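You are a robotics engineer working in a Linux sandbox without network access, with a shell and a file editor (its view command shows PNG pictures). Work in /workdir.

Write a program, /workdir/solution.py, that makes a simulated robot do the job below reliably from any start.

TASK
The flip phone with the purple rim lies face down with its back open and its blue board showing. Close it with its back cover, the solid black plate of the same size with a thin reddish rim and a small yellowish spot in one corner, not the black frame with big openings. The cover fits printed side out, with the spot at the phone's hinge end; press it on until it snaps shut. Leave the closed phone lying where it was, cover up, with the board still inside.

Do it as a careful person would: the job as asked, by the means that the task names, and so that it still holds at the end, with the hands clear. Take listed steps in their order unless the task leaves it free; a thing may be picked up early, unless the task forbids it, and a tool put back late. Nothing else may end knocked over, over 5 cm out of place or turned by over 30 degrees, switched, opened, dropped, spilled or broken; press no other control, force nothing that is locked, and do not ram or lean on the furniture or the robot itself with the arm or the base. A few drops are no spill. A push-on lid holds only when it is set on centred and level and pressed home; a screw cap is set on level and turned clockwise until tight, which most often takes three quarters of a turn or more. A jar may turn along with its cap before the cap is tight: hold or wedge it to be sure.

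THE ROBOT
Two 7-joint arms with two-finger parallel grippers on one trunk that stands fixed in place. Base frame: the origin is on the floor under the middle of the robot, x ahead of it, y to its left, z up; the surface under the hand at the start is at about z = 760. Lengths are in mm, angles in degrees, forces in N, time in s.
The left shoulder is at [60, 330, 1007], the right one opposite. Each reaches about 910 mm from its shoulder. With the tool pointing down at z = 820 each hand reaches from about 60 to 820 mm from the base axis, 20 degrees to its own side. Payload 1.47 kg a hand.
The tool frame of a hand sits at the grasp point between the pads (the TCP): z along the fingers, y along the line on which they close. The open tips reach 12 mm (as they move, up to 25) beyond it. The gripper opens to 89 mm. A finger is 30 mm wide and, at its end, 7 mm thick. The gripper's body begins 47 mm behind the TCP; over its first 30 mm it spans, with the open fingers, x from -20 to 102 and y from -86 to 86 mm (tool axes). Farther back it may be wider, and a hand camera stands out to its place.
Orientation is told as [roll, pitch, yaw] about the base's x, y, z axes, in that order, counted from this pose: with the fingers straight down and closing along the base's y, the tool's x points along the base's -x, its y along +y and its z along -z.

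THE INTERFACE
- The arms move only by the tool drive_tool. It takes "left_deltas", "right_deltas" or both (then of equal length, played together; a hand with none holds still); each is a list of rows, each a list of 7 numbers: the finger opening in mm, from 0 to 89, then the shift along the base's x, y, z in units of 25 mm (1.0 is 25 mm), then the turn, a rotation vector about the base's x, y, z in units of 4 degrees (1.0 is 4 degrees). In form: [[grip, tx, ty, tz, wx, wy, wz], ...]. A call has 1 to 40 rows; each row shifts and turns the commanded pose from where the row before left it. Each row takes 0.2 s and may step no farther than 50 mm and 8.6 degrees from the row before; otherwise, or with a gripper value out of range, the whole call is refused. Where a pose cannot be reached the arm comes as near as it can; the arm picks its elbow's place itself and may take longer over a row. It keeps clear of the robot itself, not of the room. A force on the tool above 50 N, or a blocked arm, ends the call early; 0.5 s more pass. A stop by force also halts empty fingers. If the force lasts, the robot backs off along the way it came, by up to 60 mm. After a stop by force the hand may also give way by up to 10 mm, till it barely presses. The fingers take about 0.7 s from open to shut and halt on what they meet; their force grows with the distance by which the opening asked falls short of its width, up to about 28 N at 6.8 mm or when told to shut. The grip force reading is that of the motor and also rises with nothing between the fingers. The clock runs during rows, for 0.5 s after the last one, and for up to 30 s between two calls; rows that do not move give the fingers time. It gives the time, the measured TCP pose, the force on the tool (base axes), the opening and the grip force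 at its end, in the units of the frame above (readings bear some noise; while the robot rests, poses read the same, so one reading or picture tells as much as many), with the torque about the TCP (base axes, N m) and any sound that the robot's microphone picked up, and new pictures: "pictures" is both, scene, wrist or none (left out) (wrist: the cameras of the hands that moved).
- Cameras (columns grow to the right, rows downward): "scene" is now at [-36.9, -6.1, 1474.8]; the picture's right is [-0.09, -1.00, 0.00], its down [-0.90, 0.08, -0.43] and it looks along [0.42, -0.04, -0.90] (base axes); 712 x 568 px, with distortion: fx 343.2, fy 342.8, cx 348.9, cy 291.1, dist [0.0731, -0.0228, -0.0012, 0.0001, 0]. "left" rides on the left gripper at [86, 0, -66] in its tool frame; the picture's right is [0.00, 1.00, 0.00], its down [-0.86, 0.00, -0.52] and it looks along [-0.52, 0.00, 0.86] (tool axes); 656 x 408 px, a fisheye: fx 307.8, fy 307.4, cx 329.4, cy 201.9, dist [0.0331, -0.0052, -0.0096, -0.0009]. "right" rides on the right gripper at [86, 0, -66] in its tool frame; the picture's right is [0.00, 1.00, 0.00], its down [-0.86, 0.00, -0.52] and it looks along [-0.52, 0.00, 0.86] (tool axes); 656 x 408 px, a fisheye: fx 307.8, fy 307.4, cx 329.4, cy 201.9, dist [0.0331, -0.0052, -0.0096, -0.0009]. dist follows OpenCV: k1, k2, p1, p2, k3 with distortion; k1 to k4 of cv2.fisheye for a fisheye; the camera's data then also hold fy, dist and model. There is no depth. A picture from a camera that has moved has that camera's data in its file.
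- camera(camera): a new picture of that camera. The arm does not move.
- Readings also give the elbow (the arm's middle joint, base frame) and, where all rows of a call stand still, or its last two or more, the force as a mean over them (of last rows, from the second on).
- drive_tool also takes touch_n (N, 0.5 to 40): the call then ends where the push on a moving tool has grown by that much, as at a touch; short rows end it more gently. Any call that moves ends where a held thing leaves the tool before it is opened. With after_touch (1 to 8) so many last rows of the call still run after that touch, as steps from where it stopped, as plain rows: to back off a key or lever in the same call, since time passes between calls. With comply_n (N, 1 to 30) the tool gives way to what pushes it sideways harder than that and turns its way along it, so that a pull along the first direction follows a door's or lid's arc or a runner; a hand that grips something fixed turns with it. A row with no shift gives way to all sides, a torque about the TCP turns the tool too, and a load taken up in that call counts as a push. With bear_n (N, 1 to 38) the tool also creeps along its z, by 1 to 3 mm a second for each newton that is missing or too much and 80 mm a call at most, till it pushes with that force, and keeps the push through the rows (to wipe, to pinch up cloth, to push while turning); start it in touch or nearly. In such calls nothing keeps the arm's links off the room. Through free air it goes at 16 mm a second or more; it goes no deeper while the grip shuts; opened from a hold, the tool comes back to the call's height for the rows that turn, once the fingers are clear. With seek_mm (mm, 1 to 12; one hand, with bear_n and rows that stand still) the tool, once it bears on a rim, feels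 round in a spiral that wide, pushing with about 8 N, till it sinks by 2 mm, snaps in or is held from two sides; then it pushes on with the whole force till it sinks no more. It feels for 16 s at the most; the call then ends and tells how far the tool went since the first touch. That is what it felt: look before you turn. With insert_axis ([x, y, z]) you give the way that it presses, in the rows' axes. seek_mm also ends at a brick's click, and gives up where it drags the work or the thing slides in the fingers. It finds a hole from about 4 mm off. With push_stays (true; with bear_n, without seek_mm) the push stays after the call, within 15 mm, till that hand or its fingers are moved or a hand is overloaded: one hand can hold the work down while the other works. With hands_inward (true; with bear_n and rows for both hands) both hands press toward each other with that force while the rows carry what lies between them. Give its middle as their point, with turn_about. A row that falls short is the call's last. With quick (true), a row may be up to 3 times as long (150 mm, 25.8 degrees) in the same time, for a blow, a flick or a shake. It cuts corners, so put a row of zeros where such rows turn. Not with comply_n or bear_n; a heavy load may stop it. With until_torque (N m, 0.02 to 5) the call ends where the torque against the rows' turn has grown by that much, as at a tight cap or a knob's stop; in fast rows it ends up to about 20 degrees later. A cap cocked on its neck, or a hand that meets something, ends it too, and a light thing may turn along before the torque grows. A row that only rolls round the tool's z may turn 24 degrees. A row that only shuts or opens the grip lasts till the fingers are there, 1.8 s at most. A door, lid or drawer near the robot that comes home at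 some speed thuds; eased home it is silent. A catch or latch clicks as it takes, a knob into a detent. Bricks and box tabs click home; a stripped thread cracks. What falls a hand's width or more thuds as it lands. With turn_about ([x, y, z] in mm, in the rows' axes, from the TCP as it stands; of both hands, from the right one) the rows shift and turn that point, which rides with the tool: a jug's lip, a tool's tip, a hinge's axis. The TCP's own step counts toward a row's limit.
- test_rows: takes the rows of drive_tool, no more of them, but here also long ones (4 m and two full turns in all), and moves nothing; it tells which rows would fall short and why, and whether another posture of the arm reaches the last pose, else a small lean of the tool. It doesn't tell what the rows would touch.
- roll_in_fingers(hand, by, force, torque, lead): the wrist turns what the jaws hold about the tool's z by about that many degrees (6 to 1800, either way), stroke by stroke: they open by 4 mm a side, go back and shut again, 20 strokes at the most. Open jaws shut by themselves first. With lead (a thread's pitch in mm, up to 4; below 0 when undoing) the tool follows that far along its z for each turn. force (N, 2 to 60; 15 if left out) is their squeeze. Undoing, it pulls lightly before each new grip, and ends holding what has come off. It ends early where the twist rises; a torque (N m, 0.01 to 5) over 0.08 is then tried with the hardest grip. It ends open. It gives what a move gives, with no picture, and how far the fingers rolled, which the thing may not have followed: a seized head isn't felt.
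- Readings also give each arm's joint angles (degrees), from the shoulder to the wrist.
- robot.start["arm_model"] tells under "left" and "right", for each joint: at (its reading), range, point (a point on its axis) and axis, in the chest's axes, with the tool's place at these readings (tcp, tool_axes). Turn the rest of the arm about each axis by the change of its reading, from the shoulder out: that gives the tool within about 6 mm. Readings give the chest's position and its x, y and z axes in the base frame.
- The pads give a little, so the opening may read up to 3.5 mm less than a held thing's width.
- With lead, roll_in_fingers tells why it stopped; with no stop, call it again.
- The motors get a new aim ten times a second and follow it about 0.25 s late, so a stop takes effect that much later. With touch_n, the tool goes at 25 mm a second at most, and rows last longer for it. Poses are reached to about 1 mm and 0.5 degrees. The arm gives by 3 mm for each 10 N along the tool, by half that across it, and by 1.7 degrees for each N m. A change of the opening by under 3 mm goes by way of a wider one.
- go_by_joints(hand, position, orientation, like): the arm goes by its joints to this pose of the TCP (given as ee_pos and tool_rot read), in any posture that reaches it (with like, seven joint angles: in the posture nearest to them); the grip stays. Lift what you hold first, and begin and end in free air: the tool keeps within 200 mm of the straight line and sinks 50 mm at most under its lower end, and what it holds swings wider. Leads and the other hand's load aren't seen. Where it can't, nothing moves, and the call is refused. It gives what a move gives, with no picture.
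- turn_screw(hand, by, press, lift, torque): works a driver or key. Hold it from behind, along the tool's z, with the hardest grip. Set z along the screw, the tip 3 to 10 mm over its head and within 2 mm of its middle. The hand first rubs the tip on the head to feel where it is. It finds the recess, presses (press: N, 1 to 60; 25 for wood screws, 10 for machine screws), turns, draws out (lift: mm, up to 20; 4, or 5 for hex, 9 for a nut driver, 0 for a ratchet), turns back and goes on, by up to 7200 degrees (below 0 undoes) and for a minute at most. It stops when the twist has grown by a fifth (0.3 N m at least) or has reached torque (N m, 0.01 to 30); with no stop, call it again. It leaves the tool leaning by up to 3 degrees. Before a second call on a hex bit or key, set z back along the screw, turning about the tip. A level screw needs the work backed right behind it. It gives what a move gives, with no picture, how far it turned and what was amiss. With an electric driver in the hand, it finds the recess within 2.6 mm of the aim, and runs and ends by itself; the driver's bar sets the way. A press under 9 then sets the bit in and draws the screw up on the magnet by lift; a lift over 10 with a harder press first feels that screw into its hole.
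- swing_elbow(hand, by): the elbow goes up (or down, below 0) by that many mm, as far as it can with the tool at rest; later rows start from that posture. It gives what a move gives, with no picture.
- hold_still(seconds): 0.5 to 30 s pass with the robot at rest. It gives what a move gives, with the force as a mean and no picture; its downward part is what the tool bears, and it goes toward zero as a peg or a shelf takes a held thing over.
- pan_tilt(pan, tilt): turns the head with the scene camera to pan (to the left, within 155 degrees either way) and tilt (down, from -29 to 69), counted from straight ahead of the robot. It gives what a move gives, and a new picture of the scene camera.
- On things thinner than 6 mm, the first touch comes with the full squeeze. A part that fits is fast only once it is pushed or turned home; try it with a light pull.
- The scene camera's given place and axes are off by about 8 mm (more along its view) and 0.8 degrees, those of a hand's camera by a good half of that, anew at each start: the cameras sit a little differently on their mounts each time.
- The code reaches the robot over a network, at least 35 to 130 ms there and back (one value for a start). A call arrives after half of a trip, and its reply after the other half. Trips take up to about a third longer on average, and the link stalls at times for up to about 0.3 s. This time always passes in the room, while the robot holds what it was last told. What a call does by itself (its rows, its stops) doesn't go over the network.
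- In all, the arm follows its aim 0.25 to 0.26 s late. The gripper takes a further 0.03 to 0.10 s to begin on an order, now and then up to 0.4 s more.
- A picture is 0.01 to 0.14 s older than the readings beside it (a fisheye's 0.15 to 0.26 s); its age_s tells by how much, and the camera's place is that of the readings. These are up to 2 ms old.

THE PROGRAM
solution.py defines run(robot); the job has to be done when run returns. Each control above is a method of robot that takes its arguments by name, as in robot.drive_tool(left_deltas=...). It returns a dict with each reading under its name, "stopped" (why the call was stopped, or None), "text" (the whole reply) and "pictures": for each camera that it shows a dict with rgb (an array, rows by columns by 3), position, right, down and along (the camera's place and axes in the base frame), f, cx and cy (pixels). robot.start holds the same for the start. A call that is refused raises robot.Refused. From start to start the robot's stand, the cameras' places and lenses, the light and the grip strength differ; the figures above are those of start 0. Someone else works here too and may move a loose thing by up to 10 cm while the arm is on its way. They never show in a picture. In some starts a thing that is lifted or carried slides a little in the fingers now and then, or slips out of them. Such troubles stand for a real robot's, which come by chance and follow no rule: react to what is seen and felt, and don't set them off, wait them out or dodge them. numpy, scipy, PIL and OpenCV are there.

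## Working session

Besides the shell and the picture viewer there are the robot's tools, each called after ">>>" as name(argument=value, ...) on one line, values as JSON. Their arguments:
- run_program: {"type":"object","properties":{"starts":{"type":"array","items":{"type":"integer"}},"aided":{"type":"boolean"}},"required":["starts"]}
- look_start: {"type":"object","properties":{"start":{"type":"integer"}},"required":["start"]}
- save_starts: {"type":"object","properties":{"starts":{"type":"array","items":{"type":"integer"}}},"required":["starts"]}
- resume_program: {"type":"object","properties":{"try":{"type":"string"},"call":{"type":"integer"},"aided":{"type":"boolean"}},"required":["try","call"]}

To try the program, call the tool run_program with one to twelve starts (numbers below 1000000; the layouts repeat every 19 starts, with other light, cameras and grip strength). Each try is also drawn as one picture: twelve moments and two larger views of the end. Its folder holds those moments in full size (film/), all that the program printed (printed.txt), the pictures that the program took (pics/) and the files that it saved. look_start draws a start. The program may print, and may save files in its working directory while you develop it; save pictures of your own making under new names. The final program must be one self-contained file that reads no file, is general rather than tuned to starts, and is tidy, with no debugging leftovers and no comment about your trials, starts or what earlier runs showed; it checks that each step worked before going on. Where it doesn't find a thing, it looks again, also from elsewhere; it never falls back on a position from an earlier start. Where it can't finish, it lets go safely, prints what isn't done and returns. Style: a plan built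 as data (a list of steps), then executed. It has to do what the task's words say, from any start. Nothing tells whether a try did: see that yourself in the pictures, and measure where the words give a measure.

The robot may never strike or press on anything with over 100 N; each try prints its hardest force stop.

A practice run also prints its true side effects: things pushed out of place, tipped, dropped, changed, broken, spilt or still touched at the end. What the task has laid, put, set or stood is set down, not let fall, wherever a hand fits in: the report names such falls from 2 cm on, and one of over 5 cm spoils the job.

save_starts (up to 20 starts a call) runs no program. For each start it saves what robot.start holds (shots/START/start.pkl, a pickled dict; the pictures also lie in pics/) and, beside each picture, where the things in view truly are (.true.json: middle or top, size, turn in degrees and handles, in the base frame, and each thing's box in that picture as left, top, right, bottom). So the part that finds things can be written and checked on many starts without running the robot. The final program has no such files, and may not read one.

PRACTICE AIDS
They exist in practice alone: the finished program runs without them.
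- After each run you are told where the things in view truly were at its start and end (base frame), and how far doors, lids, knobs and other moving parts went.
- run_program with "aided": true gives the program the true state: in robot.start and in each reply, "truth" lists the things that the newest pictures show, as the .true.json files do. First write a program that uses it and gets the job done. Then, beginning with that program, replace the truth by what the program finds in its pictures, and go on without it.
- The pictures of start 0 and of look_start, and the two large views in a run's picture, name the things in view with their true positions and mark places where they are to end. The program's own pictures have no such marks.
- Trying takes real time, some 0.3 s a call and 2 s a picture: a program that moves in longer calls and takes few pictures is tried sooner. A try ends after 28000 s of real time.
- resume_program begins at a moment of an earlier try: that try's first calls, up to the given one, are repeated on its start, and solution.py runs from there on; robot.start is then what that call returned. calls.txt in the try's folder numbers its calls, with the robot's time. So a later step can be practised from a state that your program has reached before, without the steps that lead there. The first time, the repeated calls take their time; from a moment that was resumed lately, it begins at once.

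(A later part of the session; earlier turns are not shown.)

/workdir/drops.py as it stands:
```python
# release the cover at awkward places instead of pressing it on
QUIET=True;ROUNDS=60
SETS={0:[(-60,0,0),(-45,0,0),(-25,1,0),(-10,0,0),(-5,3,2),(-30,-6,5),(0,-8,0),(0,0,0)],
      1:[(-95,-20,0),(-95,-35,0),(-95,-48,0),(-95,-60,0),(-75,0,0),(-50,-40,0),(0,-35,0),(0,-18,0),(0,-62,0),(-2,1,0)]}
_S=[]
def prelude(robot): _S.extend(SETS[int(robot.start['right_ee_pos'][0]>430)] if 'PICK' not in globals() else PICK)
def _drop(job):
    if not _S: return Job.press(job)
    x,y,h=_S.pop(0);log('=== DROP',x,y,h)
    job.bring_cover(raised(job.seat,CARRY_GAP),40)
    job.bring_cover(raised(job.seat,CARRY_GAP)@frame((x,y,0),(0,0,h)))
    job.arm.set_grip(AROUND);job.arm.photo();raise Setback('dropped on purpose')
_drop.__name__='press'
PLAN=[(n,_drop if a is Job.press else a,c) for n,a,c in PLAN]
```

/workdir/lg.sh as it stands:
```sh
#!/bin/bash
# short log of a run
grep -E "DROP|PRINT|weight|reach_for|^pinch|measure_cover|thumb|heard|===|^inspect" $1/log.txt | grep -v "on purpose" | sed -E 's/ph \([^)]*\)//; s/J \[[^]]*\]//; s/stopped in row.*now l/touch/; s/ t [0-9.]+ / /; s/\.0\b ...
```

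```bash
cd /workdir && ./lg.sh runs/014_start1 150 | head -75; grep -n "force above\|above 50\|N " runs/014_start1/log.txt | head -5 | cut -c1-220
```

```text
measure_cover True cov (380.4 -129.5 761.4 h-0.03 t0.8) hand [ 371.4 -130.2 815.5] w 88.8 0.1 inpl False | cover [380, -130, 761] 90 0 phone [380, 50,
reach_for_cover True cov (380.5 -129.4 761.1 h-0.09 t0) hand [ 385.1 -128.2 786. ] w 58 0.1 inpl False | cover [380, -130, 761] 90 0 phone [380, 50, 7
pinch True cov (380.5 -129.4 761.1 h-0.09 t0) hand [ 385. -127.8 786.9] w 51.7 11.2 inpl False | cover [380, -128, 761] 90 0 phone [380, 50, 773] 90 0
PRINT Could not carry the cover to the phone: the phone is not where it was seen.
measure_cover True cov (380.2 -128.3 761 h-0.37 t0.7) hand [ 371.9 -123.2 825.7] w 89.1 0 inpl False | cover [380, -129, 761] 90 0 phone [383, 65, 773
reach_for_cover True cov (380.3 -128.4 761.3 h-0.35 t0) hand [ 384.7 -129. 786. ] w 57.6 0.1 inpl False | cover [380, -129, 761] 90 0 phone [383, 65, 
pinch True cov (380.3 -128.4 761.3 h-0.35 t0) hand [ 384.3 -128.9 786.9] w 52 11.4 inpl False | cover [380, -129, 761] 90 0 phone [383, 65, 773] 80 0
PRINT Could not carry the cover to the phone: the phone is not where it was seen.
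measure_cover True cov (380.2 -128 761.1 h-0.66 t1) hand [ 373.2 -122.8 824.7] w 88.8 0 inpl False | cover [380, -128, 761] 89 0 phone [388, 78, 773] 
reach_for_cover True cov (380.5 -128 761.1 h-0.70 t0) hand [ 385.4 -127.9 786. ] w 57.3 0 inpl False | cover [380, -128, 761] 89 0 phone [388, 78, 773
pinch True cov (380.5 -128 761.1 h-0.70 t0) hand [ 385.2 -127.4 787.1] w 51.9 11.2 inpl False | cover [380, -128, 761] 89 0 phone [388, 78, 773] 73 0
PRINT Could not carry the cover to the phone: the phone is not where it was seen.
measure_cover True cov (380.7 -127.8 761.3 h-0.68 t0.9) hand [ 371.2 -127.8 814.4] w 88.9 0.1 inpl False | cover [381, -128, 761] 89 0 phone [395, 92,
reach_for_cover True cov (380.6 -127.9 761.3 h-0.71 t0) hand [ 385.5 -127.8 785.9] w 58.1 0 inpl False | cover [381, -128, 761] 89 0 phone [395, 92, 7
pinch True cov (380.6 -127.9 761.3 h-0.71 t0) hand [ 385.1 -127.2 786.9] w 52.1 10.8 inpl False | cover [381, -127, 761] 89 0 phone [395, 92, 773] 64 
PRINT Could not carry the cover to the phone: the phone is not where it was seen.
measure_cover True cov (380.6 -128.3 761.2 h-0.73 t0.8) hand [ 372. -124. 825.8] w 88.9 0 inpl False | cover [381, -129, 761] 89 0 phone [412, 100, 77
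reach_for_cover True cov (380.8 -128.3 761.6 h-0.73 t0) hand [ 385.4 -128.3 785.9] w 58.1 0 inpl False | cover [381, -129, 761] 89 0 phone [412, 100, 
pinch True cov (380.8 -128.3 761.6 h-0.73 t0) hand [ 385.9 -127.9 787. ] w 52.2 11 inpl False | cover [381, -128, 761] 89 0 phone [412, 100, 773] 59 0
PRINT Could not carry the cover to the phone: the phone is not where it was seen.
measure_cover True cov (381 -128.1 761 h-0.98 t0.7) hand [ 372.8 -123.5 824.6] w 88.9 0.1 inpl False | cover [381, -128, 761] 89 0 phone [423, 112, 77
reach_for_cover True cov (380.9 -128 761.1 h-0.99 t0) hand [ 384.3 -128. 786. ] w 58 0 inpl False | cover [381, -128, 761] 89 0 phone [423, 112, 773] 
pinch True cov (380.9 -128 761.1 h-0.99 t0) hand [ 384.4 -127.4 786.9] w 51.9 11.2 inpl False | cover [381, -127, 761] 89 0 phone [423, 112, 773] 52 0
=== DROP -60 0 0
measure_cover True cov (378.2 147.8 778.8 h-38.54 t19.5) hand [375.7 157.1 815.9] w 88.8 0 inpl False | cover [378, 147, 778] 52 19 phone [423, 112, 7
 weight 0.03
reach_for_cover True cov (377.9 148 778.5 h-38.54 t19.9) hand [374.8 151. 803.5] w 57.9 0 inpl False | cover [378, 147, 778] 52 19 phone [423, 112, 77
pinch True cov (377.9 148 778.5 h-38.54 t19.9) hand [374.8 151. 803.5] w 51.6 12.5 inpl False | cover [379, 148, 778] 51 19 phone [424, 111, 773] 52 0
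 weight 0.12
=== DROP -45 0 0
measure_cover True cov (389.2 139.3 780.1 h-38.39 t0.7) hand [383. 142.5 835.1] w 88.7 0 inpl True | cover [389, 139, 780] 52 0 phone [424, 111, 773] 
PRINT Could not press it home with the fingertips: the hand did not get to its goal.
thumb False cov (389.2 139.3 780.1 h-38.39 t0.7) hand [392.7 138.5 809.1] w 0 16.1 inpl True | cover [389, 140, 780] 52 0 phone [421, 107, 773] 51 0
measure_cover True cov (390.5 142 780.2 h-38.91 t0.7) hand [384.4 147. 834.2] w 89 0 inpl False | cover [390, 142, 780] 51 0 phone [421, 107, 773] 51 
 weight 0.02
reach_for_cover True cov (390.6 141.8 780.4 h-38.87 t0.6) hand [393.6 138.6 805.5] w 58.2 0.1 inpl False | cover [390, 142, 780] 51 0 phone [421, 107,
pinch True cov (390.6 141.8 780.4 h-38.87 t0.6) hand [393.5 138.5 805.9] w 51.9 11.6 inpl False | cover [390, 142, 780] 51 0 phone [423, 108, 773] 51 
 weight -0.01
PRINT Could not line the cover up: the hand did not get to its goal.
PRINT Could not put the cover down: the hand did not get to its goal.
measure_cover True cov (383.9 -135.9 761.2 h-5.04 t0.7) hand [ 374.9 -135.3 816.1] w 88.8 0.1 inpl False | cover [384, -136, 761] 85 0 phone [460, 6, 
reach_for_cover True cov (384 -135.6 761.1 h-5.03 t0) hand [ 388.7 -136.4 785.7] w 58.2 0 inpl False | cover [384, -136, 761] 85 0 phone [460, 6, 773]
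pinch True cov (384 -135.6 761.1 h-5.03 t0) hand [ 388.7 -134.4 787. ] w 52.1 11 inpl False | cover [384, -134, 761] 85 0 phone [460, 6, 773] 81 0
PRINT Could not carry the cover to the phone: the phone is not where it was seen.
measure_cover True cov (384.2 -135.8 761.1 h-5.09 t0.7) hand [ 375.5 -133.8 815.3] w 88.6 0.1 inpl False | cover [384, -136, 761] 85 0 phone [470, 19,
reach_for_cover True cov (384.3 -136.1 761.2 h-5.08 t0) hand [ 388.3 -136.2 786. ] w 58 0.1 inpl False | cover [384, -136, 761] 85 0 phone [470, 19, 7
pinch True cov (384.3 -136.1 761.2 h-5.08 t0) hand [ 388.4 -135.6 786.8] w 52.1 11.2 inpl False | cover [384, -135, 761] 85 0 phone [470, 19, 773] 76 
=== DROP -25 1 0
measure_cover True cov (451.7 39 781.1 h-20.52 t2) hand [442.9 41.4 833. ] w 89 0 inpl True | cover [452, 39, 780] 70 0 phone [475, 28, 773] 70 0
PRINT Could not press it home with the fingertips: the hand did not get to its goal.
thumb False cov (451.7 39 781.1 h-20.52 t2) hand [455.4 37.9 811.3] w 0 16.3 inpl True | cover [451, 39, 780] 70 0 phone [472, 25, 773] 70 0
measure_cover True cov (451.5 39.5 780.8 h-20.08 t1.2) hand [443.2 41.8 834.9] w 89 0 inpl False | cover [451, 39, 780] 70 0 phone [472, 25, 773] 70 0
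 weight 0.06
reach_for_cover True cov (452.1 39.4 780.7 h-20.11 t1) hand [456.2 38.2 805.4] w 58.1 0 inpl False | cover [451, 39, 780] 70 0 phone [472, 25, 773] 70
pinch True cov (452.1 39.4 780.7 h-20.11 t1) hand [455.9 37.7 805.7] w 52 11.2 inpl False | cover [452, 39, 780] 70 1 phone [473, 26, 773] 70 0
 weight 0.21
PRINT Could not carry the cover to the phone: the arm was stopped: stopped in row 11 (right hand): the force on the tool passed its limit at 50 N (the
PRINT Could not put the cover down: the arm was stopped: stopped in row 6 (right hand): the force on the tool passed its limit at 57 N (the readings a
measure_cover True cov (461.2 96.7 780.5 h-19.53 t1) hand [453.6 100.6 834.5] w 88.7 0 inpl False | cover [461, 96, 780] 71 0 phone [471, 66, 773] 72 
 weight 0.08
reach_for_cover True cov (461.3 96.5 780.3 h-19.47 t0.8) hand [465.6 94.8 805.2] w 57.3 0 inpl False | cover [461, 96, 780] 71 0 phone [471, 66, 773] 
pinch True cov (461.3 96.5 780.3 h-19.47 t0.8) hand [465.6 94.8 805.2] w 51.6 12.1 inpl False | cover [461, 96, 780] 71 0 phone [471, 66, 773] 72 0
 weight 0.13
PRINT Could not carry the cover to the phone: the phone is not where it was seen.
measure_cover True cov (383.6 -134.8 761.1 h-4.79 t0.7) hand [ 375.5 -133.4 815.9] w 88.8 0.1 inpl False | cover [383, -135, 761] 85 0 phone [471, 66,
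reach_for_cover True cov (383.6 -134.8 761.2 h-4.75 t0) hand [ 387.7 -134.7 785.9] w 58.2 0.1 inpl False | cover [383, -135, 761] 85 0 phone [471, 66,
pinch True cov (383.6 -134.8 761.2 h-4.75 t0) hand [ 387.5 -134.4 786.9] w 52.1 10.5 inpl False | cover [384, -134, 761] 85 0 phone [471, 66, 773] 72 
=== DROP -10 0 0
measure_cover True cov (461.9 70.4 780.6 h-18.68 t1.2) hand [454.9 71.8 835.9] w 88.9 0 inpl False | cover [462, 70, 780] 71 0 phone [472, 68, 773] 72
 weight 0.05
reach_for_cover True cov (462.5 70.3 780.7 h-18.67 t1.2) hand [466.5 69.1 805.7] w 57.9 0.1 inpl False | cover [462, 70, 780] 71 0 phone [472, 68, 773
pinch True cov (462.5 70.3 780.7 h-18.67 t1.2) hand [466.5 69.2 805.8] w 52 11 inpl False | cover [462, 70, 780] 71 1 phone [472, 68, 773] 72 0
 weight 0.16
=== DROP -5 3 2
measure_cover True cov (467.6 72.7 780.4 h-16.61 t0.8) hand [460.3 73.4 834.6] w 88.7 0 inpl False | cover [467, 73, 780] 73 0 phone [472, 68, 773] 72
207:      ! (448.1 63.3 817.2 h142.50 t50.5) stopped in row 11 (right hand): the force on the tool passed its limit at 50 N (the readings are from after th [] [-0.1, 0.5, 5.9]
208:PRINT Could not carry the cover to the phone: the arm was stopped: stopped in row 11 (right hand): the force on the tool passed its limit at 50 N (the readings are from after the stop); the commanded pose is now the 
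210:      ! (454.2 67.5 817.1 h139.50 t59.1) stopped in row 6 (right hand): the force on the tool passed its limit at 57 N (the readings are from after the [] [-0.2, 0.4, 0.6]
211:PRINT Could not put the cover down: the arm was stopped: stopped in row 6 (right hand): the force on the tool passed its limit at 57 N (the readings are from after the stop); the commanded pose is now the measured on
```

```bash
cd /workdir; ls; wc -l core.py hook.py drops.py; cat core.py
```

```text
core.py
core_v1.py
drops.py
dsum.py
exp.py
feat.py
hook.py
lg.sh
lib.py
mos.py
pics
runs
shots
solution.py
start0
summ.py
t1.py
t2.py
t3.py
t4.py
t5.py
vis.py
  688 core.py
   52 hook.py
   14 drops.py
  754 total
"""Close the flip phone with its back cover.

The right hand finds both things with its camera, pinches the cover by its long
edges, carries it low to the phone, lines it up and presses until it snaps.
Lengths are in mm, angles in degrees and forces in N; poses are 4x4 matrices.
"""
from collections import namedtuple

import cv2
import numpy as np
from scipy.ndimage import gaussian_filter1d
from scipy.optimize import least_squares
from scipy.spatial.transform import Rotation

# The pose of the cover or the phone is the middle of its top face, with x
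# pointing away from the hinge end and z out of the face.
HALF_LENGTH, HALF_WIDTH = 53.0, 26.0
THICKNESS = 1.5
PHONE_HEIGHT = 19.0
RIM_LINE = {"cover": (1.0, 0.0), "phone": (0.15, 1.5)}    # the visible line: inside, below the outline
SPOT = (-44.0, 15.0)
TABLE_GUESS = 760.0

# Upright fingers ride over so thin a plate, so the hand leans and leads with a corner.
LEAN = 25.0
FINGER_CORNER = (15.0, 0.0, -21.6)           # in the hand's frame, at the AROUND opening
OPEN, AROUND, PINCH, SHUT = 89.0, 58.0, 46.0, 0.0
CARRY_GAP, HOVER_GAP = 10.0, 5.0             # of the cover above its seat
RUN_IN, PEEK = 95.0, 60.0                    # of the cover short of its seat, lengthwise
PHONE_WEIGHT = 0.8

LEFT_PARK, LEFT_PARK_YAW = (330.0, 380.0, 1100.0), 40.0
ELBOW_UP = [45.0, -25.0, 0.0, 125.0, 0.0, 55.0, 45.0]
SEARCH_HEIGHT = 320.0
SEARCH_PLACES = [(380, 0), (380, -160), (380, 150), (510, 0), (510, -160), (510, 150), (290, 0)]
ROUNDS = 15


class Setback(Exception):
    """A step did not work; the plan may be tried again."""


# ------------------------------------------------------------------ geometry

def frame(position=(0, 0, 0), rpy=(0, 0, 0)):
    pose = np.eye(4)
    pose[:3, :3] = Rotation.from_euler("xyz", rpy, degrees=True).as_matrix()
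    pose[:3, 3] = position
    return pose


def inverse(pose):
    return np.linalg.inv(pose)


def apply(pose, points):
    return np.asarray(points, float) @ pose[:3, :3].T + pose[:3, 3]


def raised(pose, by):
    return frame((0, 0, by)) @ pose


def heading(pose):
    return np.degrees(np.arctan2(pose[1, 0], pose[0, 0]))


def tilt(pose):
    return np.degrees(np.arccos(np.clip(pose[2, 2], -1, 1)))


def levelled(pose, z):
    return frame((*pose[:2, 3], z), (0, 0, heading(pose)))


def difference(a, b):
    """The shift and the rotation vector, in base axes, that lead from a to b."""
    return b[:3, 3] - a[:3, 3], Rotation.from_matrix(b[:3, :3] @ a[:3, :3].T).as_rotvec(degrees=True)


def patch(x0, x1, y0, y1):
    """Points 1 mm apart on a rectangle of the plane z = 0."""
    x, y = np.meshgrid(np.arange(x0, x1 + 0.5), np.arange(y0, y1 + 0.5), indexing="ij")
    return np.stack([x, y, np.zeros_like(x)], -1)


def outline():
    """Points on the straight parts of the outline, and their outward normals."""
    along, across = np.linspace(-46, 46, 24), np.linspace(-19, 19, 12)
    points, normals = [], []
    for sign in (1, -1):
        points += [(x, sign * HALF_WIDTH, 0) for x in along] + [(sign * HALF_LENGTH, y, 0) for y in across]
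        normals += [(0, sign, 0)] * len(along) + [(sign, 0, 0)] * len(across)
    return np.array(points, float), np.array(normals, float)


def on_plane(pose, camera, rays, z=0.0):
    """Where a camera's rays reach height z in a pose's frame."""
    local = inverse(pose) @ camera
    rays = rays @ local[:3, :3].T
    return local[:3, 3] + rays * (z - local[2, 3]) / rays[:, 2:]


HALF_TURN = frame(rpy=(0, 0, 180))


# -------------------------------------------------------------------- vision

Edges = namedtuple("Edges", "rays points normals sought")


def camera_pose(picture):
    pose = frame(picture["position"])
    axes = np.column_stack([picture[name] for name in ("right", "down", "along")])
    pose[:3, :3] = Rotation.from_matrix(axes).as_matrix()
    return pose


class View:
    """A fisheye picture as three channels, all relative to the table's colour:
    red (zero on the table and on any grey), yellow (table 1, grey 0, blue
    below 0) and light (table 1)."""

    def __init__(self, picture, mount):
        self.picture = picture
        self.camera = camera_pose(picture) @ mount
        rgb = picture["rgb"].astype(np.float32)
        rows, columns = rgb.shape[:2]
        table = np.median(rgb[:2 * rows // 3, columns // 5:-columns // 5].reshape(-1, 3), 0)
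        rgb /= table.mean()
        tint = table / table.mean() - 1
        rose = np.cross(tint, np.ones(3))
        light = rgb.mean(2)
        red = rgb @ (rose / np.linalg.norm(rose))
        yellow = rgb @ (tint / (tint @ tint)) / (light + 0.08)
        self.channels = np.dstack([red, yellow, light]).astype(np.float32)

    def sample(self, pose, points):
        """The three channels at points given in a pose's frame; NaN out of view."""
        x, y, z = np.moveaxis(apply(inverse(self.camera) @ pose, points), -1, 0)
        radius = np.hypot(x, y) + 1e-9
        angle = np.arctan2(radius, z)
        bent = angle * (1 + sum(k * angle ** (2 * i + 2) for i, k in enumerate(self.picture["dist"])))
        u = np.where(angle < 1.05, self.picture["f"] * bent * x / radius + self.picture["cx"], -9)
        v = self.picture["fy"] * bent * y / radius + self.picture["cy"]
        u, v = (a.reshape(len(a), -1).astype(np.float32) for a in (u, v))
        values = cv2.remap(self.channels, u, v, cv2.INTER_LINEAR, borderValue=(np.nan,) * 3)
        return np.moveaxis(values.reshape(points.shape), -1, 0)


def best_match(view, kind, z):
    """Score and pose of the best rimmed rectangle at height z: the cover has a
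    plain grey face, the phone a busy one with blue in it."""
    span = 2 * int(min(165, 0.6 * (view.camera[2, 3] - z)))
    plane = frame((*view.camera[:2, 3], z))
    red, yellow, light = np.nan_to_num(view.sample(plane, patch(-span, span, -span, span)))
    ridge = cv2.GaussianBlur(red, (0, 0), 0.8) - cv2.GaussianBlur(red, (0, 0), 4)
    rim = cv2.dilate(np.clip(ridge / 0.025 - 0.3, 0, 1), np.ones((5, 5)))
    colour = np.abs(yellow) < 0.5 if kind == "cover" else yellow < -0.2
    layers = np.dstack([rim, colour, light, light ** 2]).astype(np.float32)[::2, ::2]
    middle, a, b = span / 2, int(HALF_LENGTH / 2), int(HALF_WIDTH / 2)
    best = (0.0, None)
    for angle in range(0, 180, 3):
        turn = cv2.getRotationMatrix2D((middle, middle), angle, 1)
        turned = cv2.warpAffine(layers, turn, layers.shape[:2], flags=cv2.INTER_LINEAR | cv2.WARP_INVERSE_MAP)
        sides, ends = (cv2.blur(turned[..., 0], size) for size in ((1, 2 * a - 3), (2 * b - 3, 1)))
        rim = (np.roll(sides, b, 1) + np.roll(sides, -b, 1) + np.roll(ends, a, 0) + np.roll(ends, -a, 0)) / 4
        _, colour, mean, square = cv2.split(cv2.blur(turned, (2 * b - 5, 2 * a - 5)))
        busy = np.sqrt(np.maximum(square - mean ** 2, 0)) / (mean + 0.01)
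        if kind == "cover":
            face = colour * np.clip((0.7 - busy) / 0.2, 0, 1)
        else:
            face = np.minimum(colour / 0.08, 1) * np.clip((busy - 0.3) / 0.2, 0, 1)
        score = rim ** 2 * face
        row, column = np.unravel_index(np.argmax(cv2.blur(score, (3, 3))), score.shape)
        if score[row, column] > best[0]:
            shift = (2 * (row - middle), 2 * (column - middle), 0)
            best = (score[row, column], plane @ frame(rpy=(0, 0, angle)) @ frame(shift))
    return best


def detect(view, kind, heights):
    """Rough pose of the cover or the phone, either end first, or None."""
    score, pose = max((best_match(view, kind, z) for z in heights), key=lambda match: match[0])
    return pose if score > 0.5 else None


def find_edges(view, kind, pose, reach, screen=None):
    """Rays to the rim, sought within reach of where the pose puts it. The
    cover's rim is a thin red line, the phone's a step from purple to table.
    What lies behind a cover at the pose `screen` is left out."""
    points, normals = outline()
    inside, below = RIM_LINE[kind]
    points -= inside * normals + (0, 0, below)
    step = 0.2
    blur = max(0.7, 1.3 * np.linalg.norm(view.camera[:3, 3] - pose[:3, 3]) / view.picture["f"]) / step
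    margin = int(2.5 * blur)
    count = int(reach / step) + margin
    offsets = np.arange(-count, count + 1) * step
    across = points[:, None] + offsets[:, None] * normals[:, None]
    along = np.linspace(-1.6, 1.6, 5)[:, None] * np.cross(normals, (0, 0, 1))[:, None]
    profile = view.sample(pose, across[:, :, None] + along[:, None])[0].mean(2)
    order = 2 if kind == "cover" else 1
    response = -gaussian_filter1d(profile, blur, axis=1, order=order, mode="nearest") * blur ** order
    response = np.nan_to_num(response[:, margin:-margin])
    peak = np.clip(response.argmax(1), 1, response.shape[1] - 2)
    before, top, after = (response[np.arange(len(peak)), peak + i] for i in (-1, 0, 1))
    found = (top > 0.008) & (top > before) & (top > after)
    shift = offsets[peak + margin] + step * (after - before) / np.where(found, 2 * (2 * top - before - after), 1)
    to_camera = inverse(view.camera) @ pose
    sought = np.isfinite(profile).all(1)
    if screen is not None:
        hit = np.abs(on_plane(screen, view.camera, apply(to_camera, points)))
        sought &= (hit[:, 0] > HALF_LENGTH + 4) | (hit[:, 1] > HALF_WIDTH + 8)
    found &= sought
    rays = apply(to_camera, points + shift[:, None] * normals)
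    return Edges(rays[found], points[found], normals[found], sought.sum())


def misfit(edges, pose, camera):
    return np.sum((on_plane(pose, camera, edges.rays, edges.points[:, 2:]) - edges.points) * edges.normals, 1)


def refine(view, kind, guess, screen=None):
    """Exact pose from the rim, or None if the rim is not near the guess.
    The phone lies flat at the guessed height; the cover may be tilted."""
    def moved(p):
        return guess @ (frame(p[:3], p[3:]) if kind == "cover" else frame((*p[:2], 0), (0, 0, p[2])))

    change = np.zeros(6 if kind == "cover" else 3)
    for reach in (6.0, 4.0, 2.5, 1.5, 1.5):
        edges = find_edges(view, kind, moved(change), reach, screen)
        change = least_squares(lambda p: np.r_[misfit(edges, moved(p), view.camera), 0.01 * p],
                               change, loss="cauchy", f_scale=reach / 6).x
    normals = edges.normals[np.abs(misfit(edges, moved(change), view.camera)) < 0.5]
    sides = np.sum(np.unique(normals, axis=0, return_counts=True)[1] >= 4)
    return moved(change) if sides >= 3 and len(normals) >= 0.65 * edges.sought else None


def hinge_end_back(view, phone):
    """Turn the phone's pose so that the red end of its inside is at -x."""
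    back, front = (np.nanmean(view.sample(pose, patch(-49, -38, -20, 20))[0]) for pose in (phone, phone @ HALF_TURN))
    return phone if back > front else phone @ HALF_TURN


def spot_corner(view, cover):
    """The signs (x, y) of the corner that holds the spot, or None if unclear."""
    disc = patch(-6, 6, -6, 6)
    radius = np.linalg.norm(disc, axis=-1)
    contrast = {}
    for corner in ((1, 1), (1, -1), (-1, 1), (-1, -1)):
        _, yellow, light = view.sample(cover @ frame((*np.abs(SPOT) * corner, 0)), disc)
        inner, ring = ([np.median(c[where]) for c in (yellow, np.log(light + 0.08))]
                       for where in (radius <= 2, (radius >= 4.5) & (radius <= 6)))
        contrast[corner] = np.nan_to_num(np.linalg.norm(np.subtract(inner, ring)))
    second, first = sorted(contrast, key=contrast.get)[-2:]
    return first if contrast[first] > max(0.3, 2 * contrast[second]) else None


def shows_round(view, cover):
    """Whether any of the phone's rim sticks out from under the cover."""
    points, normals = outline()
    near, far = (view.sample(cover, points[:, None] + np.array(gaps)[:, None] * normals[:, None])[0]
                 for gaps in ((1.5, 2.5, 3.5, 5, 7), (12, 14, 16)))
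    return np.sum(near.max(1) - np.nanmedian(far) > 0.06) >= 4


def fit_mount(sightings):
    """The camera's offset on the hand, and the cover's pose, from several
    (view, pose) sightings of the cover lying flat; None if they disagree."""
    guess = levelled(sightings[0][1], sightings[0][1][2, 3])
    edges = [(view.camera, find_edges(view, "cover", pose, 1.5)) for view, pose in sightings]

    def unpack(p):
        return frame(p[:3], p[3:6]), guess @ frame(p[6:9], (0, 0, p[9]))

    def errors(p):
        mount, cover = unpack(p)
        return np.concatenate([misfit(e, cover, camera @ mount) for camera, e in edges])

    def with_prior(p):
        return np.r_[errors(p), 0.04 * p[:3], 0.4 * p[3:6]]

    p = least_squares(with_prior, np.zeros(10)).x
    p = least_squares(with_prior, p, loss="cauchy", f_scale=0.3).x
    agree = np.percentile(np.abs(errors(p)), 85) < 0.5 and np.linalg.norm(p[:3]) < 25 and np.linalg.norm(p[3:6]) < 2.5
    return unpack(p) if agree else None


# ----------------------------------------------------------------------- arm

def hand_angles(pose):
    """Roll, pitch and yaw, the yaw cut where the wrist's range ends."""
    angles = Rotation.from_matrix(pose[:3, :3]).as_euler("xyz", degrees=True)
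    angles[2] = (angles[2] + 315) % 360 - 315
    return angles


class Arm:
    """One arm. At zero angles its hand's frame has the fingers along -z and the camera at -x."""

    def __init__(self, robot, side):
        self.robot, self.side = robot, side
        self.grip = OPEN
        self.snapped = False
        self.read(robot.start)
        self.camera_in_hand = inverse(self.pose) @ camera_pose(robot.start["pictures"][side])

    def read(self, reply):
        self.reply = reply
        self.pose = frame(reply[self.side + "_ee_pos"], reply[self.side + "_tool_rot"])
        self.snapped |= any(line.startswith("heard") and "snap" in line for line in reply["text"].splitlines())

    @property
    def holding(self):
        width, force = (self.reply[self.side + name] for name in ("_width", "_finger_force"))
        return self.grip == PINCH and -2.5 < width - 2 * HALF_WIDTH < 3 and force > 3

    def drive(self, steps, **options):
        """Run (shift, turn) steps; tell whether the call was stopped."""
        was_holding = self.holding
        rows = [[self.grip, *map(float, np.r_[shift / 25, turn / 4])] for shift, turn in steps]
        self.read(self.robot.drive_tool(**{self.side + "_deltas": rows}, **options))
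        if was_holding and not self.holding:
            raise Setback("the cover slipped out of the fingers")
        return bool(self.reply["stopped"])

    def wait(self, rows, **options):
        self.drive([(np.zeros(3), np.zeros(3))] * rows, **options)

    def set_grip(self, opening):
        self.grip = opening
        self.wait(3)

    def photo(self):
        self.wait(1, pictures="wrist")
        return self.reply["pictures"][self.side]

    def weight(self):
< truncated lines 367-386 >
...   orientation=rpy.tolist(), like=ELBOW_UP))
        self.check_arrival(goal)

    def check_arrival(self, goal):
        shift, turn = difference(self.pose, goal)
        if np.linalg.norm(shift) > 5 or np.linalg.norm(turn) > 3:
            raise Setback("the hand did not get to its goal")

    def creep(self, shift, stride, **options):
        """Shift in short rows; tell whether the call was stopped, as by a touch."""
        count = min(40, int(np.linalg.norm(shift) / stride) + 1)
        return self.drive([(np.asarray(shift, float) / count, np.zeros(3))] * count, **options)

    def feel(self, shift):
        """Shift until something is touched, slowly towards the end; tell whether it was."""
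        shift = np.asarray(shift, float)
        last = shift * min(1.0, 8.0 / np.linalg.norm(shift))
        if np.any(shift != last) and self.creep(shift - last, 2.0, touch_n=2.5):
            return True
        return self.creep(last, 0.7, touch_n=2.0)

    def push_until_snap(self, limit):
        """Push down a little harder each time, up to a force."""
        for _ in range(12):
            self.creep((0, 0, -1.5), 0.5)
            self.wait(2)
            force = self.reply[self.side + "_mean force"][2]
            if force > (5 if self.snapped else limit):
                return


# ----------------------------------------------------------------------- job

class Job:
    def __init__(self, robot):
        self.left, self.arm = Arm(robot, "left"), Arm(robot, "right")
        self.ready = self.calibrated = False
        self.mount = np.eye(4)       # the camera's true place against its given one
        self.table = TABLE_GUESS
        self.phone = self.cover = None
        self.in_hand = None          # the cover's pose in the hand's frame
        self.rest = None             # where the cover last lay clear of the phone
        self.tip_error = 0.0         # how much higher the fingers meet a surface than expected
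        self.pinch_shift = 0.0       # of the pinch from the cover's middle, away from the phone
        self.pinch_height = 0.0      # of the fingers against the underside of a cover that lies on the phone
        self.tare = None             # the empty hand's reading before such a pinch
        self.in_place = False        # the cover lies squarely on the phone
        self.thumbed = False         # it has been pressed there with the fingertips

    # poses

    @property
    def seat(self):
        return raised(self.phone, THICKNESS)

    @property
    def carrying(self):
        return self.arm.holding and not self.arm.snapped

    @property
    def to_be_picked(self):
        return not self.arm.snapped and (self.thumbed or not self.in_place)

    def over_phone(self, cover):
        offset = np.abs(apply(inverse(self.phone), cover[:3, 3]))
        return offset[0] < 2 * HALF_LENGTH + 10 and offset[1] < 2 * HALF_WIDTH + 10

    def on_table(self, cover):
        return cover[2, 3] < self.table + THICKNESS + 3 and tilt(cover) < 4

    def viewpoint(self, camera, yaw, lean=LEAN):
        """The hand's pose that puts its camera at a point."""
        return frame(camera, (0, lean, yaw)) @ frame(-self.arm.camera_in_hand[:3, 3])

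    def fingertips_at(self, pose):
        """The hand's pose that puts the fingers' leading corners on a pose's origin."""
        return pose @ frame((0, 0, self.tip_error), (0, LEAN, 180)) @ frame(np.negative(FINGER_CORNER))

    def bring_cover(self, pose, speed=100.0):
        self.arm.move(pose @ inverse(self.in_hand), speed)

    # looks

    def look(self, hand=None):
        if hand is not None:
            self.arm.move(hand)
        return View(self.arm.photo(), self.mount)

    def look_down_on(self, pose):
        """From here the phone's walls and hinge are hidden under its top face."""
        camera = apply(levelled(pose, pose[2, 3]), (42, 0, 150))
        return self.look(self.viewpoint(camera, heading(pose) + 180))

    def heights(self, kind):
        """Where to look for a thing's top face; the cover may have come to lie on the phone."""
        if not self.calibrated:
            return self.table + (THICKNESS if kind == "cover" else PHONE_HEIGHT) + np.array((0, -12, 12))
        return self.table + np.array((THICKNESS, 11, 21) if kind == "cover" else (PHONE_HEIGHT,))

    def sight_cover(self, view):
        """The cover's exact pose, with the end nearest to its earlier direction first."""
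        rough = detect(view, "cover", self.heights("cover"))
        cover = None if rough is None else refine(view, "cover", rough)
        if cover is None:
            raise Setback("the cover is not where it was seen")
        return cover if cover[:3, 0] @ self.cover[:3, 0] > 0 else cover @ HALF_TURN

    def track_cover(self, view):
        cover = refine(view, "cover", self.arm.pose @ self.in_hand)
        self.cover = self.sight_cover(view) if cover is None else cover
        self.in_hand = inverse(self.arm.pose) @ self.cover

    # steps

    def get_ready(self):
        for arm, z in ((self.left, LEFT_PARK[2]), (self.arm, self.table + 260)):
            arm.move(raised(arm.pose, max(0.0, z - arm.pose[2, 3])))
        self.left.move(frame(LEFT_PARK, (0, 0, LEFT_PARK_YAW)))
        self.arm.swing(self.viewpoint((*SEARCH_PLACES[0], self.table + SEARCH_HEIGHT), 180))
        self.ready = True

    def search(self):
        phone = cover = None
        for place in SEARCH_PLACES:
            view = self.look(self.viewpoint((*place, self.table + SEARCH_HEIGHT), 180))
            if cover is None:
                cover = detect(view, "cover", self.heights("cover"))
            if phone is None:
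                phone = detect(view, "phone", self.heights("phone"))
                phone = None if phone is None else hinge_end_back(view, phone)
            if cover is None:
                continue
            hidden = self.calibrated and self.over_phone(cover)
            if phone is not None and not (hidden and np.linalg.norm((phone - self.phone)[:2, 3]) < 15):
                self.phone = phone
            elif not hidden:
                continue
            earlier = self.phone if self.cover is None else self.cover
            self.cover = cover if cover[:3, 0] @ earlier[:3, 0] > 0 else cover @ HALF_TURN
            return
        raise Setback("the %s is nowhere to be seen" % ("cover" if cover is None else "phone"))

    def calibrate(self):
        sightings = []
        for yaw, lean, distance in ((180, 42, 200), (130, 12, 160), (230, 12, 160)):
            axis = apply(frame(rpy=(0, lean, yaw)), self.arm.camera_in_hand[:3, 2])
            view = self.look(self.viewpoint(self.cover[:3, 3] - distance * axis, yaw, lean))
            sightings.append((view, self.sight_cover(view)))
        result = fit_mount(sightings)
        if result is None:
            raise Setback("the views of the cover do not agree")
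        self.mount, self.cover = result
        self.table = self.cover[2, 3] - THICKNESS
        self.phone = levelled(self.phone, self.table + PHONE_HEIGHT)
        self.calibrated = True

    def measure_phone(self):
        view = self.look_down_on(self.phone)
        rough = detect(view, "phone", self.heights("phone"))
        phone = None if rough is None else refine(view, "phone", rough)
        if phone is None or np.linalg.norm((phone - self.phone)[:2, 3]) > 25:
            raise Setback("the phone is not where it was seen")
        self.phone = hinge_end_back(view, phone)

    def measure_cover(self):
        view = self.look_down_on(self.cover)
        self.cover = self.sight_cover(view)
        if self.on_table(self.cover):
            corner = spot_corner(view, self.cover)
            if corner is None and self.rest is None:
                raise Setback("the cover's spot cannot be made out")
            if corner in ((1, 1), (-1, -1)):
                raise Setback("the cover lies printed side down")
            if corner == (1, -1):
                self.cover = self.cover @ HALF_TURN
            if self.rest is None or not self.over_phone(self.cover):
                self.rest = levelled(self.cover, self.table + THICKNESS)
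        self.in_place = (abs(self.cover[2, 3] - self.seat[2, 3]) < 4 and tilt(self.cover) < 4
                         and self.cover[:3, 0] @ self.phone[:3, 0] > 0.9 and not shows_round(view, self.cover))

    def reach_for_cover(self):
        """Bring the open fingers down on both sides of the cover, level with its underside."""
        self.arm.set_grip(AROUND)
        away = np.copysign(self.pinch_shift, self.cover[:3, 0] @ (self.cover - self.phone)[:3, 3])
        underside = frame((away, 0, -THICKNESS))
        view = self.look(self.fingertips_at(self.cover @ underside @ frame((0, 0, 26))))
        cover = refine(view, "cover", self.cover)
        if cover is None:
            raise Setback("the cover is not where it was seen")
        flat = self.on_table(cover)
        self.cover = levelled(cover, cover[2, 3]) if flat else cover
        self.tare = None if flat else self.arm.weight()
        goal, normal = self.fingertips_at(self.cover @ underside), self.cover[:3, 2]
        self.arm.move(frame(22 * normal) @ goal)
        aim = -4.0 if flat else self.pinch_height
        for _ in range(4):
            touched = self.arm.feel(goal[:3, 3] + aim * normal - self.arm.pose[:3, 3])
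            above = normal @ (self.arm.pose - goal)[:3, 3]
            if touched or flat or abs(above - aim) < 0.35:
                break
        if above > 3.5 or (flat and not touched):
            self.pinch_shift = (self.pinch_shift + 14) % 42
            raise Setback("the fingers did not get down beside the cover")
        if flat:
            self.tip_error += above

    def pinch(self):
        self.in_place = self.thumbed = False
        self.arm.set_grip(PINCH)
        if not self.arm.holding:
            self.pinch_height = max(-2.0, self.pinch_height - 0.6)
            raise Setback("the fingers missed the cover")
        self.in_hand = inverse(self.arm.pose) @ self.cover
        self.pinch_shift = 0.0

    def lift(self):
        self.arm.move(raised(self.arm.pose, 5), 20)
        if self.tare is not None and self.arm.weight() - self.tare > PHONE_WEIGHT / 2:
            self.arm.feel((0, 0, -8))
            self.arm.set_grip(AROUND)
            self.pinch_height += 0.7
            raise Setback("the phone came along with the cover")
        height = (self.arm.pose @ self.in_hand)[2, 3]
        self.arm.move(raised(self.arm.pose, max(0.0, self.seat[2, 3] + CARRY_GAP - height)), 40)
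        self.track_cover(self.look())

    def carry(self):
        """Come in lengthwise: a cover that slips then lands with its long edges free."""
        line = raised(self.seat, CARRY_GAP)
        side = apply(inverse(line), self.cover[:3, 3])[1]
        way = [(-RUN_IN, np.clip(side, -85, 85)), (-RUN_IN, 0)] if abs(side) > 10 else []
        for x, y in way + [(-PEEK, 0)]:
            self.bring_cover(line @ frame((x, y, 0)))
        view = self.look()
        self.track_cover(view)
        phone = refine(view, "phone", self.phone, screen=self.cover)
        if phone is None:
            raise Setback("the phone is not where it was seen")
        self.phone = phone

    def line_up(self):
        goal = raised(self.seat, HOVER_GAP)
        self.bring_cover(raised(self.seat, CARRY_GAP), 60)
        for allowed in (0.5, 0.6, 0.7, 0.9, 1.2):
            self.bring_cover(goal, 20)
            self.track_cover(self.look())
            shift, turn = difference(self.cover, goal)
            if np.linalg.norm(shift[:2]) < allowed and abs(turn[2]) < allowed / 2 and tilt(self.cover) < 2 * allowed:
                return
        raise Setback("the cover would not line up with the phone")

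    def press(self):
        if not self.arm.feel((0, 0, self.seat[2, 3] - self.cover[2, 3] - 3)):
            raise Setback("the cover met no phone")
        self.arm.push_until_snap(12)

    def thumb(self):
        self.arm.set_grip(SHUT)
        self.arm.move(raised(self.fingertips_at(self.cover), 12))
        if not self.arm.feel((0, 0, -14)):
            raise Setback("the fingertips met no cover")
        self.arm.push_until_snap(20)
        self.thumbed = True
        self.arm.move(raised(self.arm.pose, 15), 40)

    def inspect(self):
        self.measure_cover()
        if not self.in_place:
            raise Setback("the cover does not sit squarely on the phone")
        if not self.arm.snapped:
            raise Setback("the cover did not snap shut")

    def withdraw(self):
        self.arm.move(raised(self.arm.pose, max(0.0, self.table + 180 - self.arm.pose[2, 3])))

    # letting go

    def let_go(self):
        self.arm.set_grip(AROUND + 4)
        self.arm.move(raised(self.arm.pose, 35), 60)
        self.arm.set_grip(OPEN)

    def put_down(self):
        """Lay a held cover back on the table."""
        if self.carrying:
            z = self.seat[2, 3] + CARRY_GAP
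            self.bring_cover(levelled(self.arm.pose @ self.in_hand, z), 40)
            self.bring_cover(levelled(self.rest, z))
            self.arm.feel((0, 0, self.rest[2, 3] - z - 4))
            self.cover = self.rest


# Each step: what it is, how it is done, and whether it is still needed.
PLAN = [
    ("get the hands ready", Job.get_ready, lambda job: not job.ready),
    ("find the phone and its cover", Job.search, lambda job: True),
    ("calibrate the hand's camera", Job.calibrate, lambda job: not job.calibrated),
    ("measure the phone", Job.measure_phone, lambda job: not job.over_phone(job.cover)),
    ("measure the cover", Job.measure_cover, lambda job: True),
    ("reach for the cover", Job.reach_for_cover, lambda job: job.to_be_picked),
    ("pinch the cover", Job.pinch, lambda job: job.to_be_picked),
    ("lift the cover", Job.lift, lambda job: job.carrying),
    ("carry the cover to the phone", Job.carry, lambda job: job.carrying),
    ("line the cover up", Job.line_up, lambda job: job.carrying),
    ("press the cover on", Job.press, lambda job: job.carrying),
    ("press it home with the fingertips", Job.thumb, lambda job: job.in_place and not job.arm.snapped),
    ("let go", Job.let_go, lambda job: job.arm.grip != OPEN),
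    ("check that the phone is shut", Job.inspect, lambda job: True),
]


def attempt(robot, name, action, job):
    try:
        action(job)
        return True
    except (Setback, robot.Refused) as reason:
        print("Could not %s: %s." % (name, reason))
        return False


def run(robot):
    job = Job(robot)
    for _ in range(ROUNDS):
        done = all(attempt(robot, name, action, job) for name, action, needed in PLAN if needed(job))
        if done:
            break
        attempt(robot, "put the cover down", Job.put_down, job)
        attempt(robot, "let go", Job.let_go, job)
    attempt(robot, "move the hand clear", Job.withdraw, job)
    print("The phone is shut." if done else "Not done: the cover is not confirmed shut on the phone.")
```

```bash
cd /workdir; cat hook.py; cat drops.py; cat lg.sh; cat mos.py; ls runs runs/014_start1
```

```text
# ======== practice hook ========
import pickle, builtins, time as _time
_LOG=open('log.txt','w');_D=[];_T={}
np.set_printoptions(precision=2,suppress=True,linewidth=200)
def log(*a): _LOG.write(' '.join(map(str,a))+'\n');_LOG.flush()
def ps(p): return None if p is None else '(%.1f %.1f %.1f h%.2f t%.1f)'%(*p[:3,3],heading(p),tilt(p))
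def print(*a):
    log('PRINT',*a)
    if not QUIET or 'Could' not in a[0]: builtins.print(*a)
QUIET=False
_read=Arm.read
def _r(self,reply):
    _read(self,reply)
    for t in reply.get('truth') or []: _T[t['name']]=t
    ex=[l[:140] for l in reply['text'].split('\n') if l.startswith('heard') or 'out of reach' in l or 'short' in l]
    if reply['stopped'] or ex: log('      !',ps(self.pose),(reply['stopped'] or '')[:110],ex,reply.get(self.side+'_contact_force'))
Arm.read=_r
_look=Job.look
def _l(self,hand=None):
    v=_look(self,hand)
    _D.append(dict(tag=_STEP[0],pic=v.picture,mount=self.mount,hand=self.arm.pose,truth={k:_T.get(k) for k in('phone back cover','flip phone')},cover=self.cover,phone=self.phone,table=self.table))
    return v
Job.look=_l
_bm=best_match;_det=detect
def detect(view,kind,heights):
    ms=[_bm(view,kind,z) for z in heights];log('      det',kind,['%.2f'%m[0] for m in ms])
    globals()['best_match']=lambda v,k,z:ms[list(heights).index(z)]
    return _det(view,kind,heights)
_att=attempt;_STEP=['']
def attempt(robot,name,action,job):
    _STEP[0]=action.__name__
    ok=_att(robot,name,action,job);r=job.arm.reply
    tr=' '.join('%s %s %s %s'%(k[-5:],_T[k]['centre'],_T[k]['yaw'],_T[k]['tilt']) for k in('phone back cover','flip phone') if k in _T)
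    log(action.__name__,ok,'t',r['time'],'cov',ps(job.cover),'ph',ps(job.phone),'hand',job.arm.pose[:3,3],'w',r['right_width'],r['right_finger_force'],'tip %.1f'%job.tip_error,'inpl',job.in_place,'J',np.round(r['right_joint angles']).astype(int),'|',tr)
    if action.__name__=='get_ready': log('   left',np.round(job.left.reply['left_joint angles']).astype(int))
    if action.__name__=='calibrate': log('   mount',job.mount[:3,3],Rotation.from_matrix(job.mount[:3,:3]).as_rotvec(degrees=True),'table %.2f'%job.table)
    return ok
_push=Arm.push_until_snap
def _p(self,limit):
    log('      push from',ps(self.pose));_push(self,limit);log('      push to',ps(self.pose),self.reply['right_mean force'],self.snapped)
Arm.push_until_snap=_p
_w=Arm.weight
def _wt(self):
    w=_w(self);log('      weight %.2f'%w);return w
Arm.weight=_wt
_run=run
def run(robot):
    try:
        if 'prelude' in globals(): prelude(robot)
        _run(robot)
    finally: pickle.dump(_D,open('data.pkl','wb'))
# release the cover at awkward places instead of pressing it on
QUIET=True;ROUNDS=60
SETS={0:[(-60,0,0),(-45,0,0),(-25,1,0),(-10,0,0),(-5,3,2),(-30,-6,5),(0,-8,0),(0,0,0)],
      1:[(-95,-20,0),(-95,-35,0),(-95,-48,0),(-95,-60,0),(-75,0,0),(-50,-40,0),(0,-35,0),(0,-18,0),(0,-62,0),(-2,1,0)]}
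_S=[]
def prelude(robot): _S.extend(SETS[int(robot.start['right_ee_pos'][0]>430)] if 'PICK' not in globals() else PICK)
def _drop(job):
    if not _S: return Job.press(job)
    x,y,h=_S.pop(0);log('=== DROP',x,y,h)
    job.bring_cover(raised(job.seat,CARRY_GAP),40)
    job.bring_cover(raised(job.seat,CARRY_GAP)@frame((x,y,0),(0,0,h)))
    job.arm.set_grip(AROUND);job.arm.photo();raise Setback('dropped on purpose')
_drop.__name__='press'
PLAN=[(n,_drop if a is Job.press else a,c) for n,a,c in PLAN]
#!/bin/bash
# short log of a run
grep -E "DROP|PRINT|weight|reach_for|^pinch|measure_cover|thumb|heard|===|^inspect" $1/log.txt | grep -v "on purpose" | sed -E 's/ph \([^)]*\)//; s/J \[[^]]*\]//; s/stopped in row.*now l/touch/; s/ t [0-9.]+ / /; s/\.0\b//g; s/tip [-0-9.]+//; s/ +/ /g' | cut -c1-${2:-170}
import sys,glob
from PIL import Image,ImageDraw
run=glob.glob('runs/%s*'%sys.argv[1])[0]
pat=sys.argv[2] if len(sys.argv)>2 else '*'
fs=[f for f in sorted(glob.glob(run+'/pics/'+pat+'.png')) if '/000_' not in f]
if len(sys.argv)>3: fs=eval('fs[%s]'%sys.argv[3])
n=len(fs);W=Image.new('RGB',(3*656,((n+2)//3)*408))
for i,f in enumerate(fs):
    im=Image.open(f).convert('RGB').crop((0,0,656,408));ImageDraw.Draw(im).text((5,5),f.split('/')[-1],fill='white');W.paste(im,((i%3)*656,(i//3)*408))
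W.save('pics/m.png')
runs:
002_start0
003_start0
004_start0
005_start0
006_start8
007_start8
008_start8
009_start0
009_start1
009_start2
010_start10
010_start11
010_start3
010_start4
010_start5
010_start6
010_start7
010_start9
011_start10
011_start5
012_start0
012_start13
012_start5
012_start6
013_start10
013_start12
013_start14
013_start15
013_start16
013_start17
013_start18
013_start19
013_start20
013_start21
013_start22
013_start23
014_start1
014_start2

runs/014_start1:
calls.txt
data.pkl
film
film.png
log.txt
pics
printed.txt
solution.py
```

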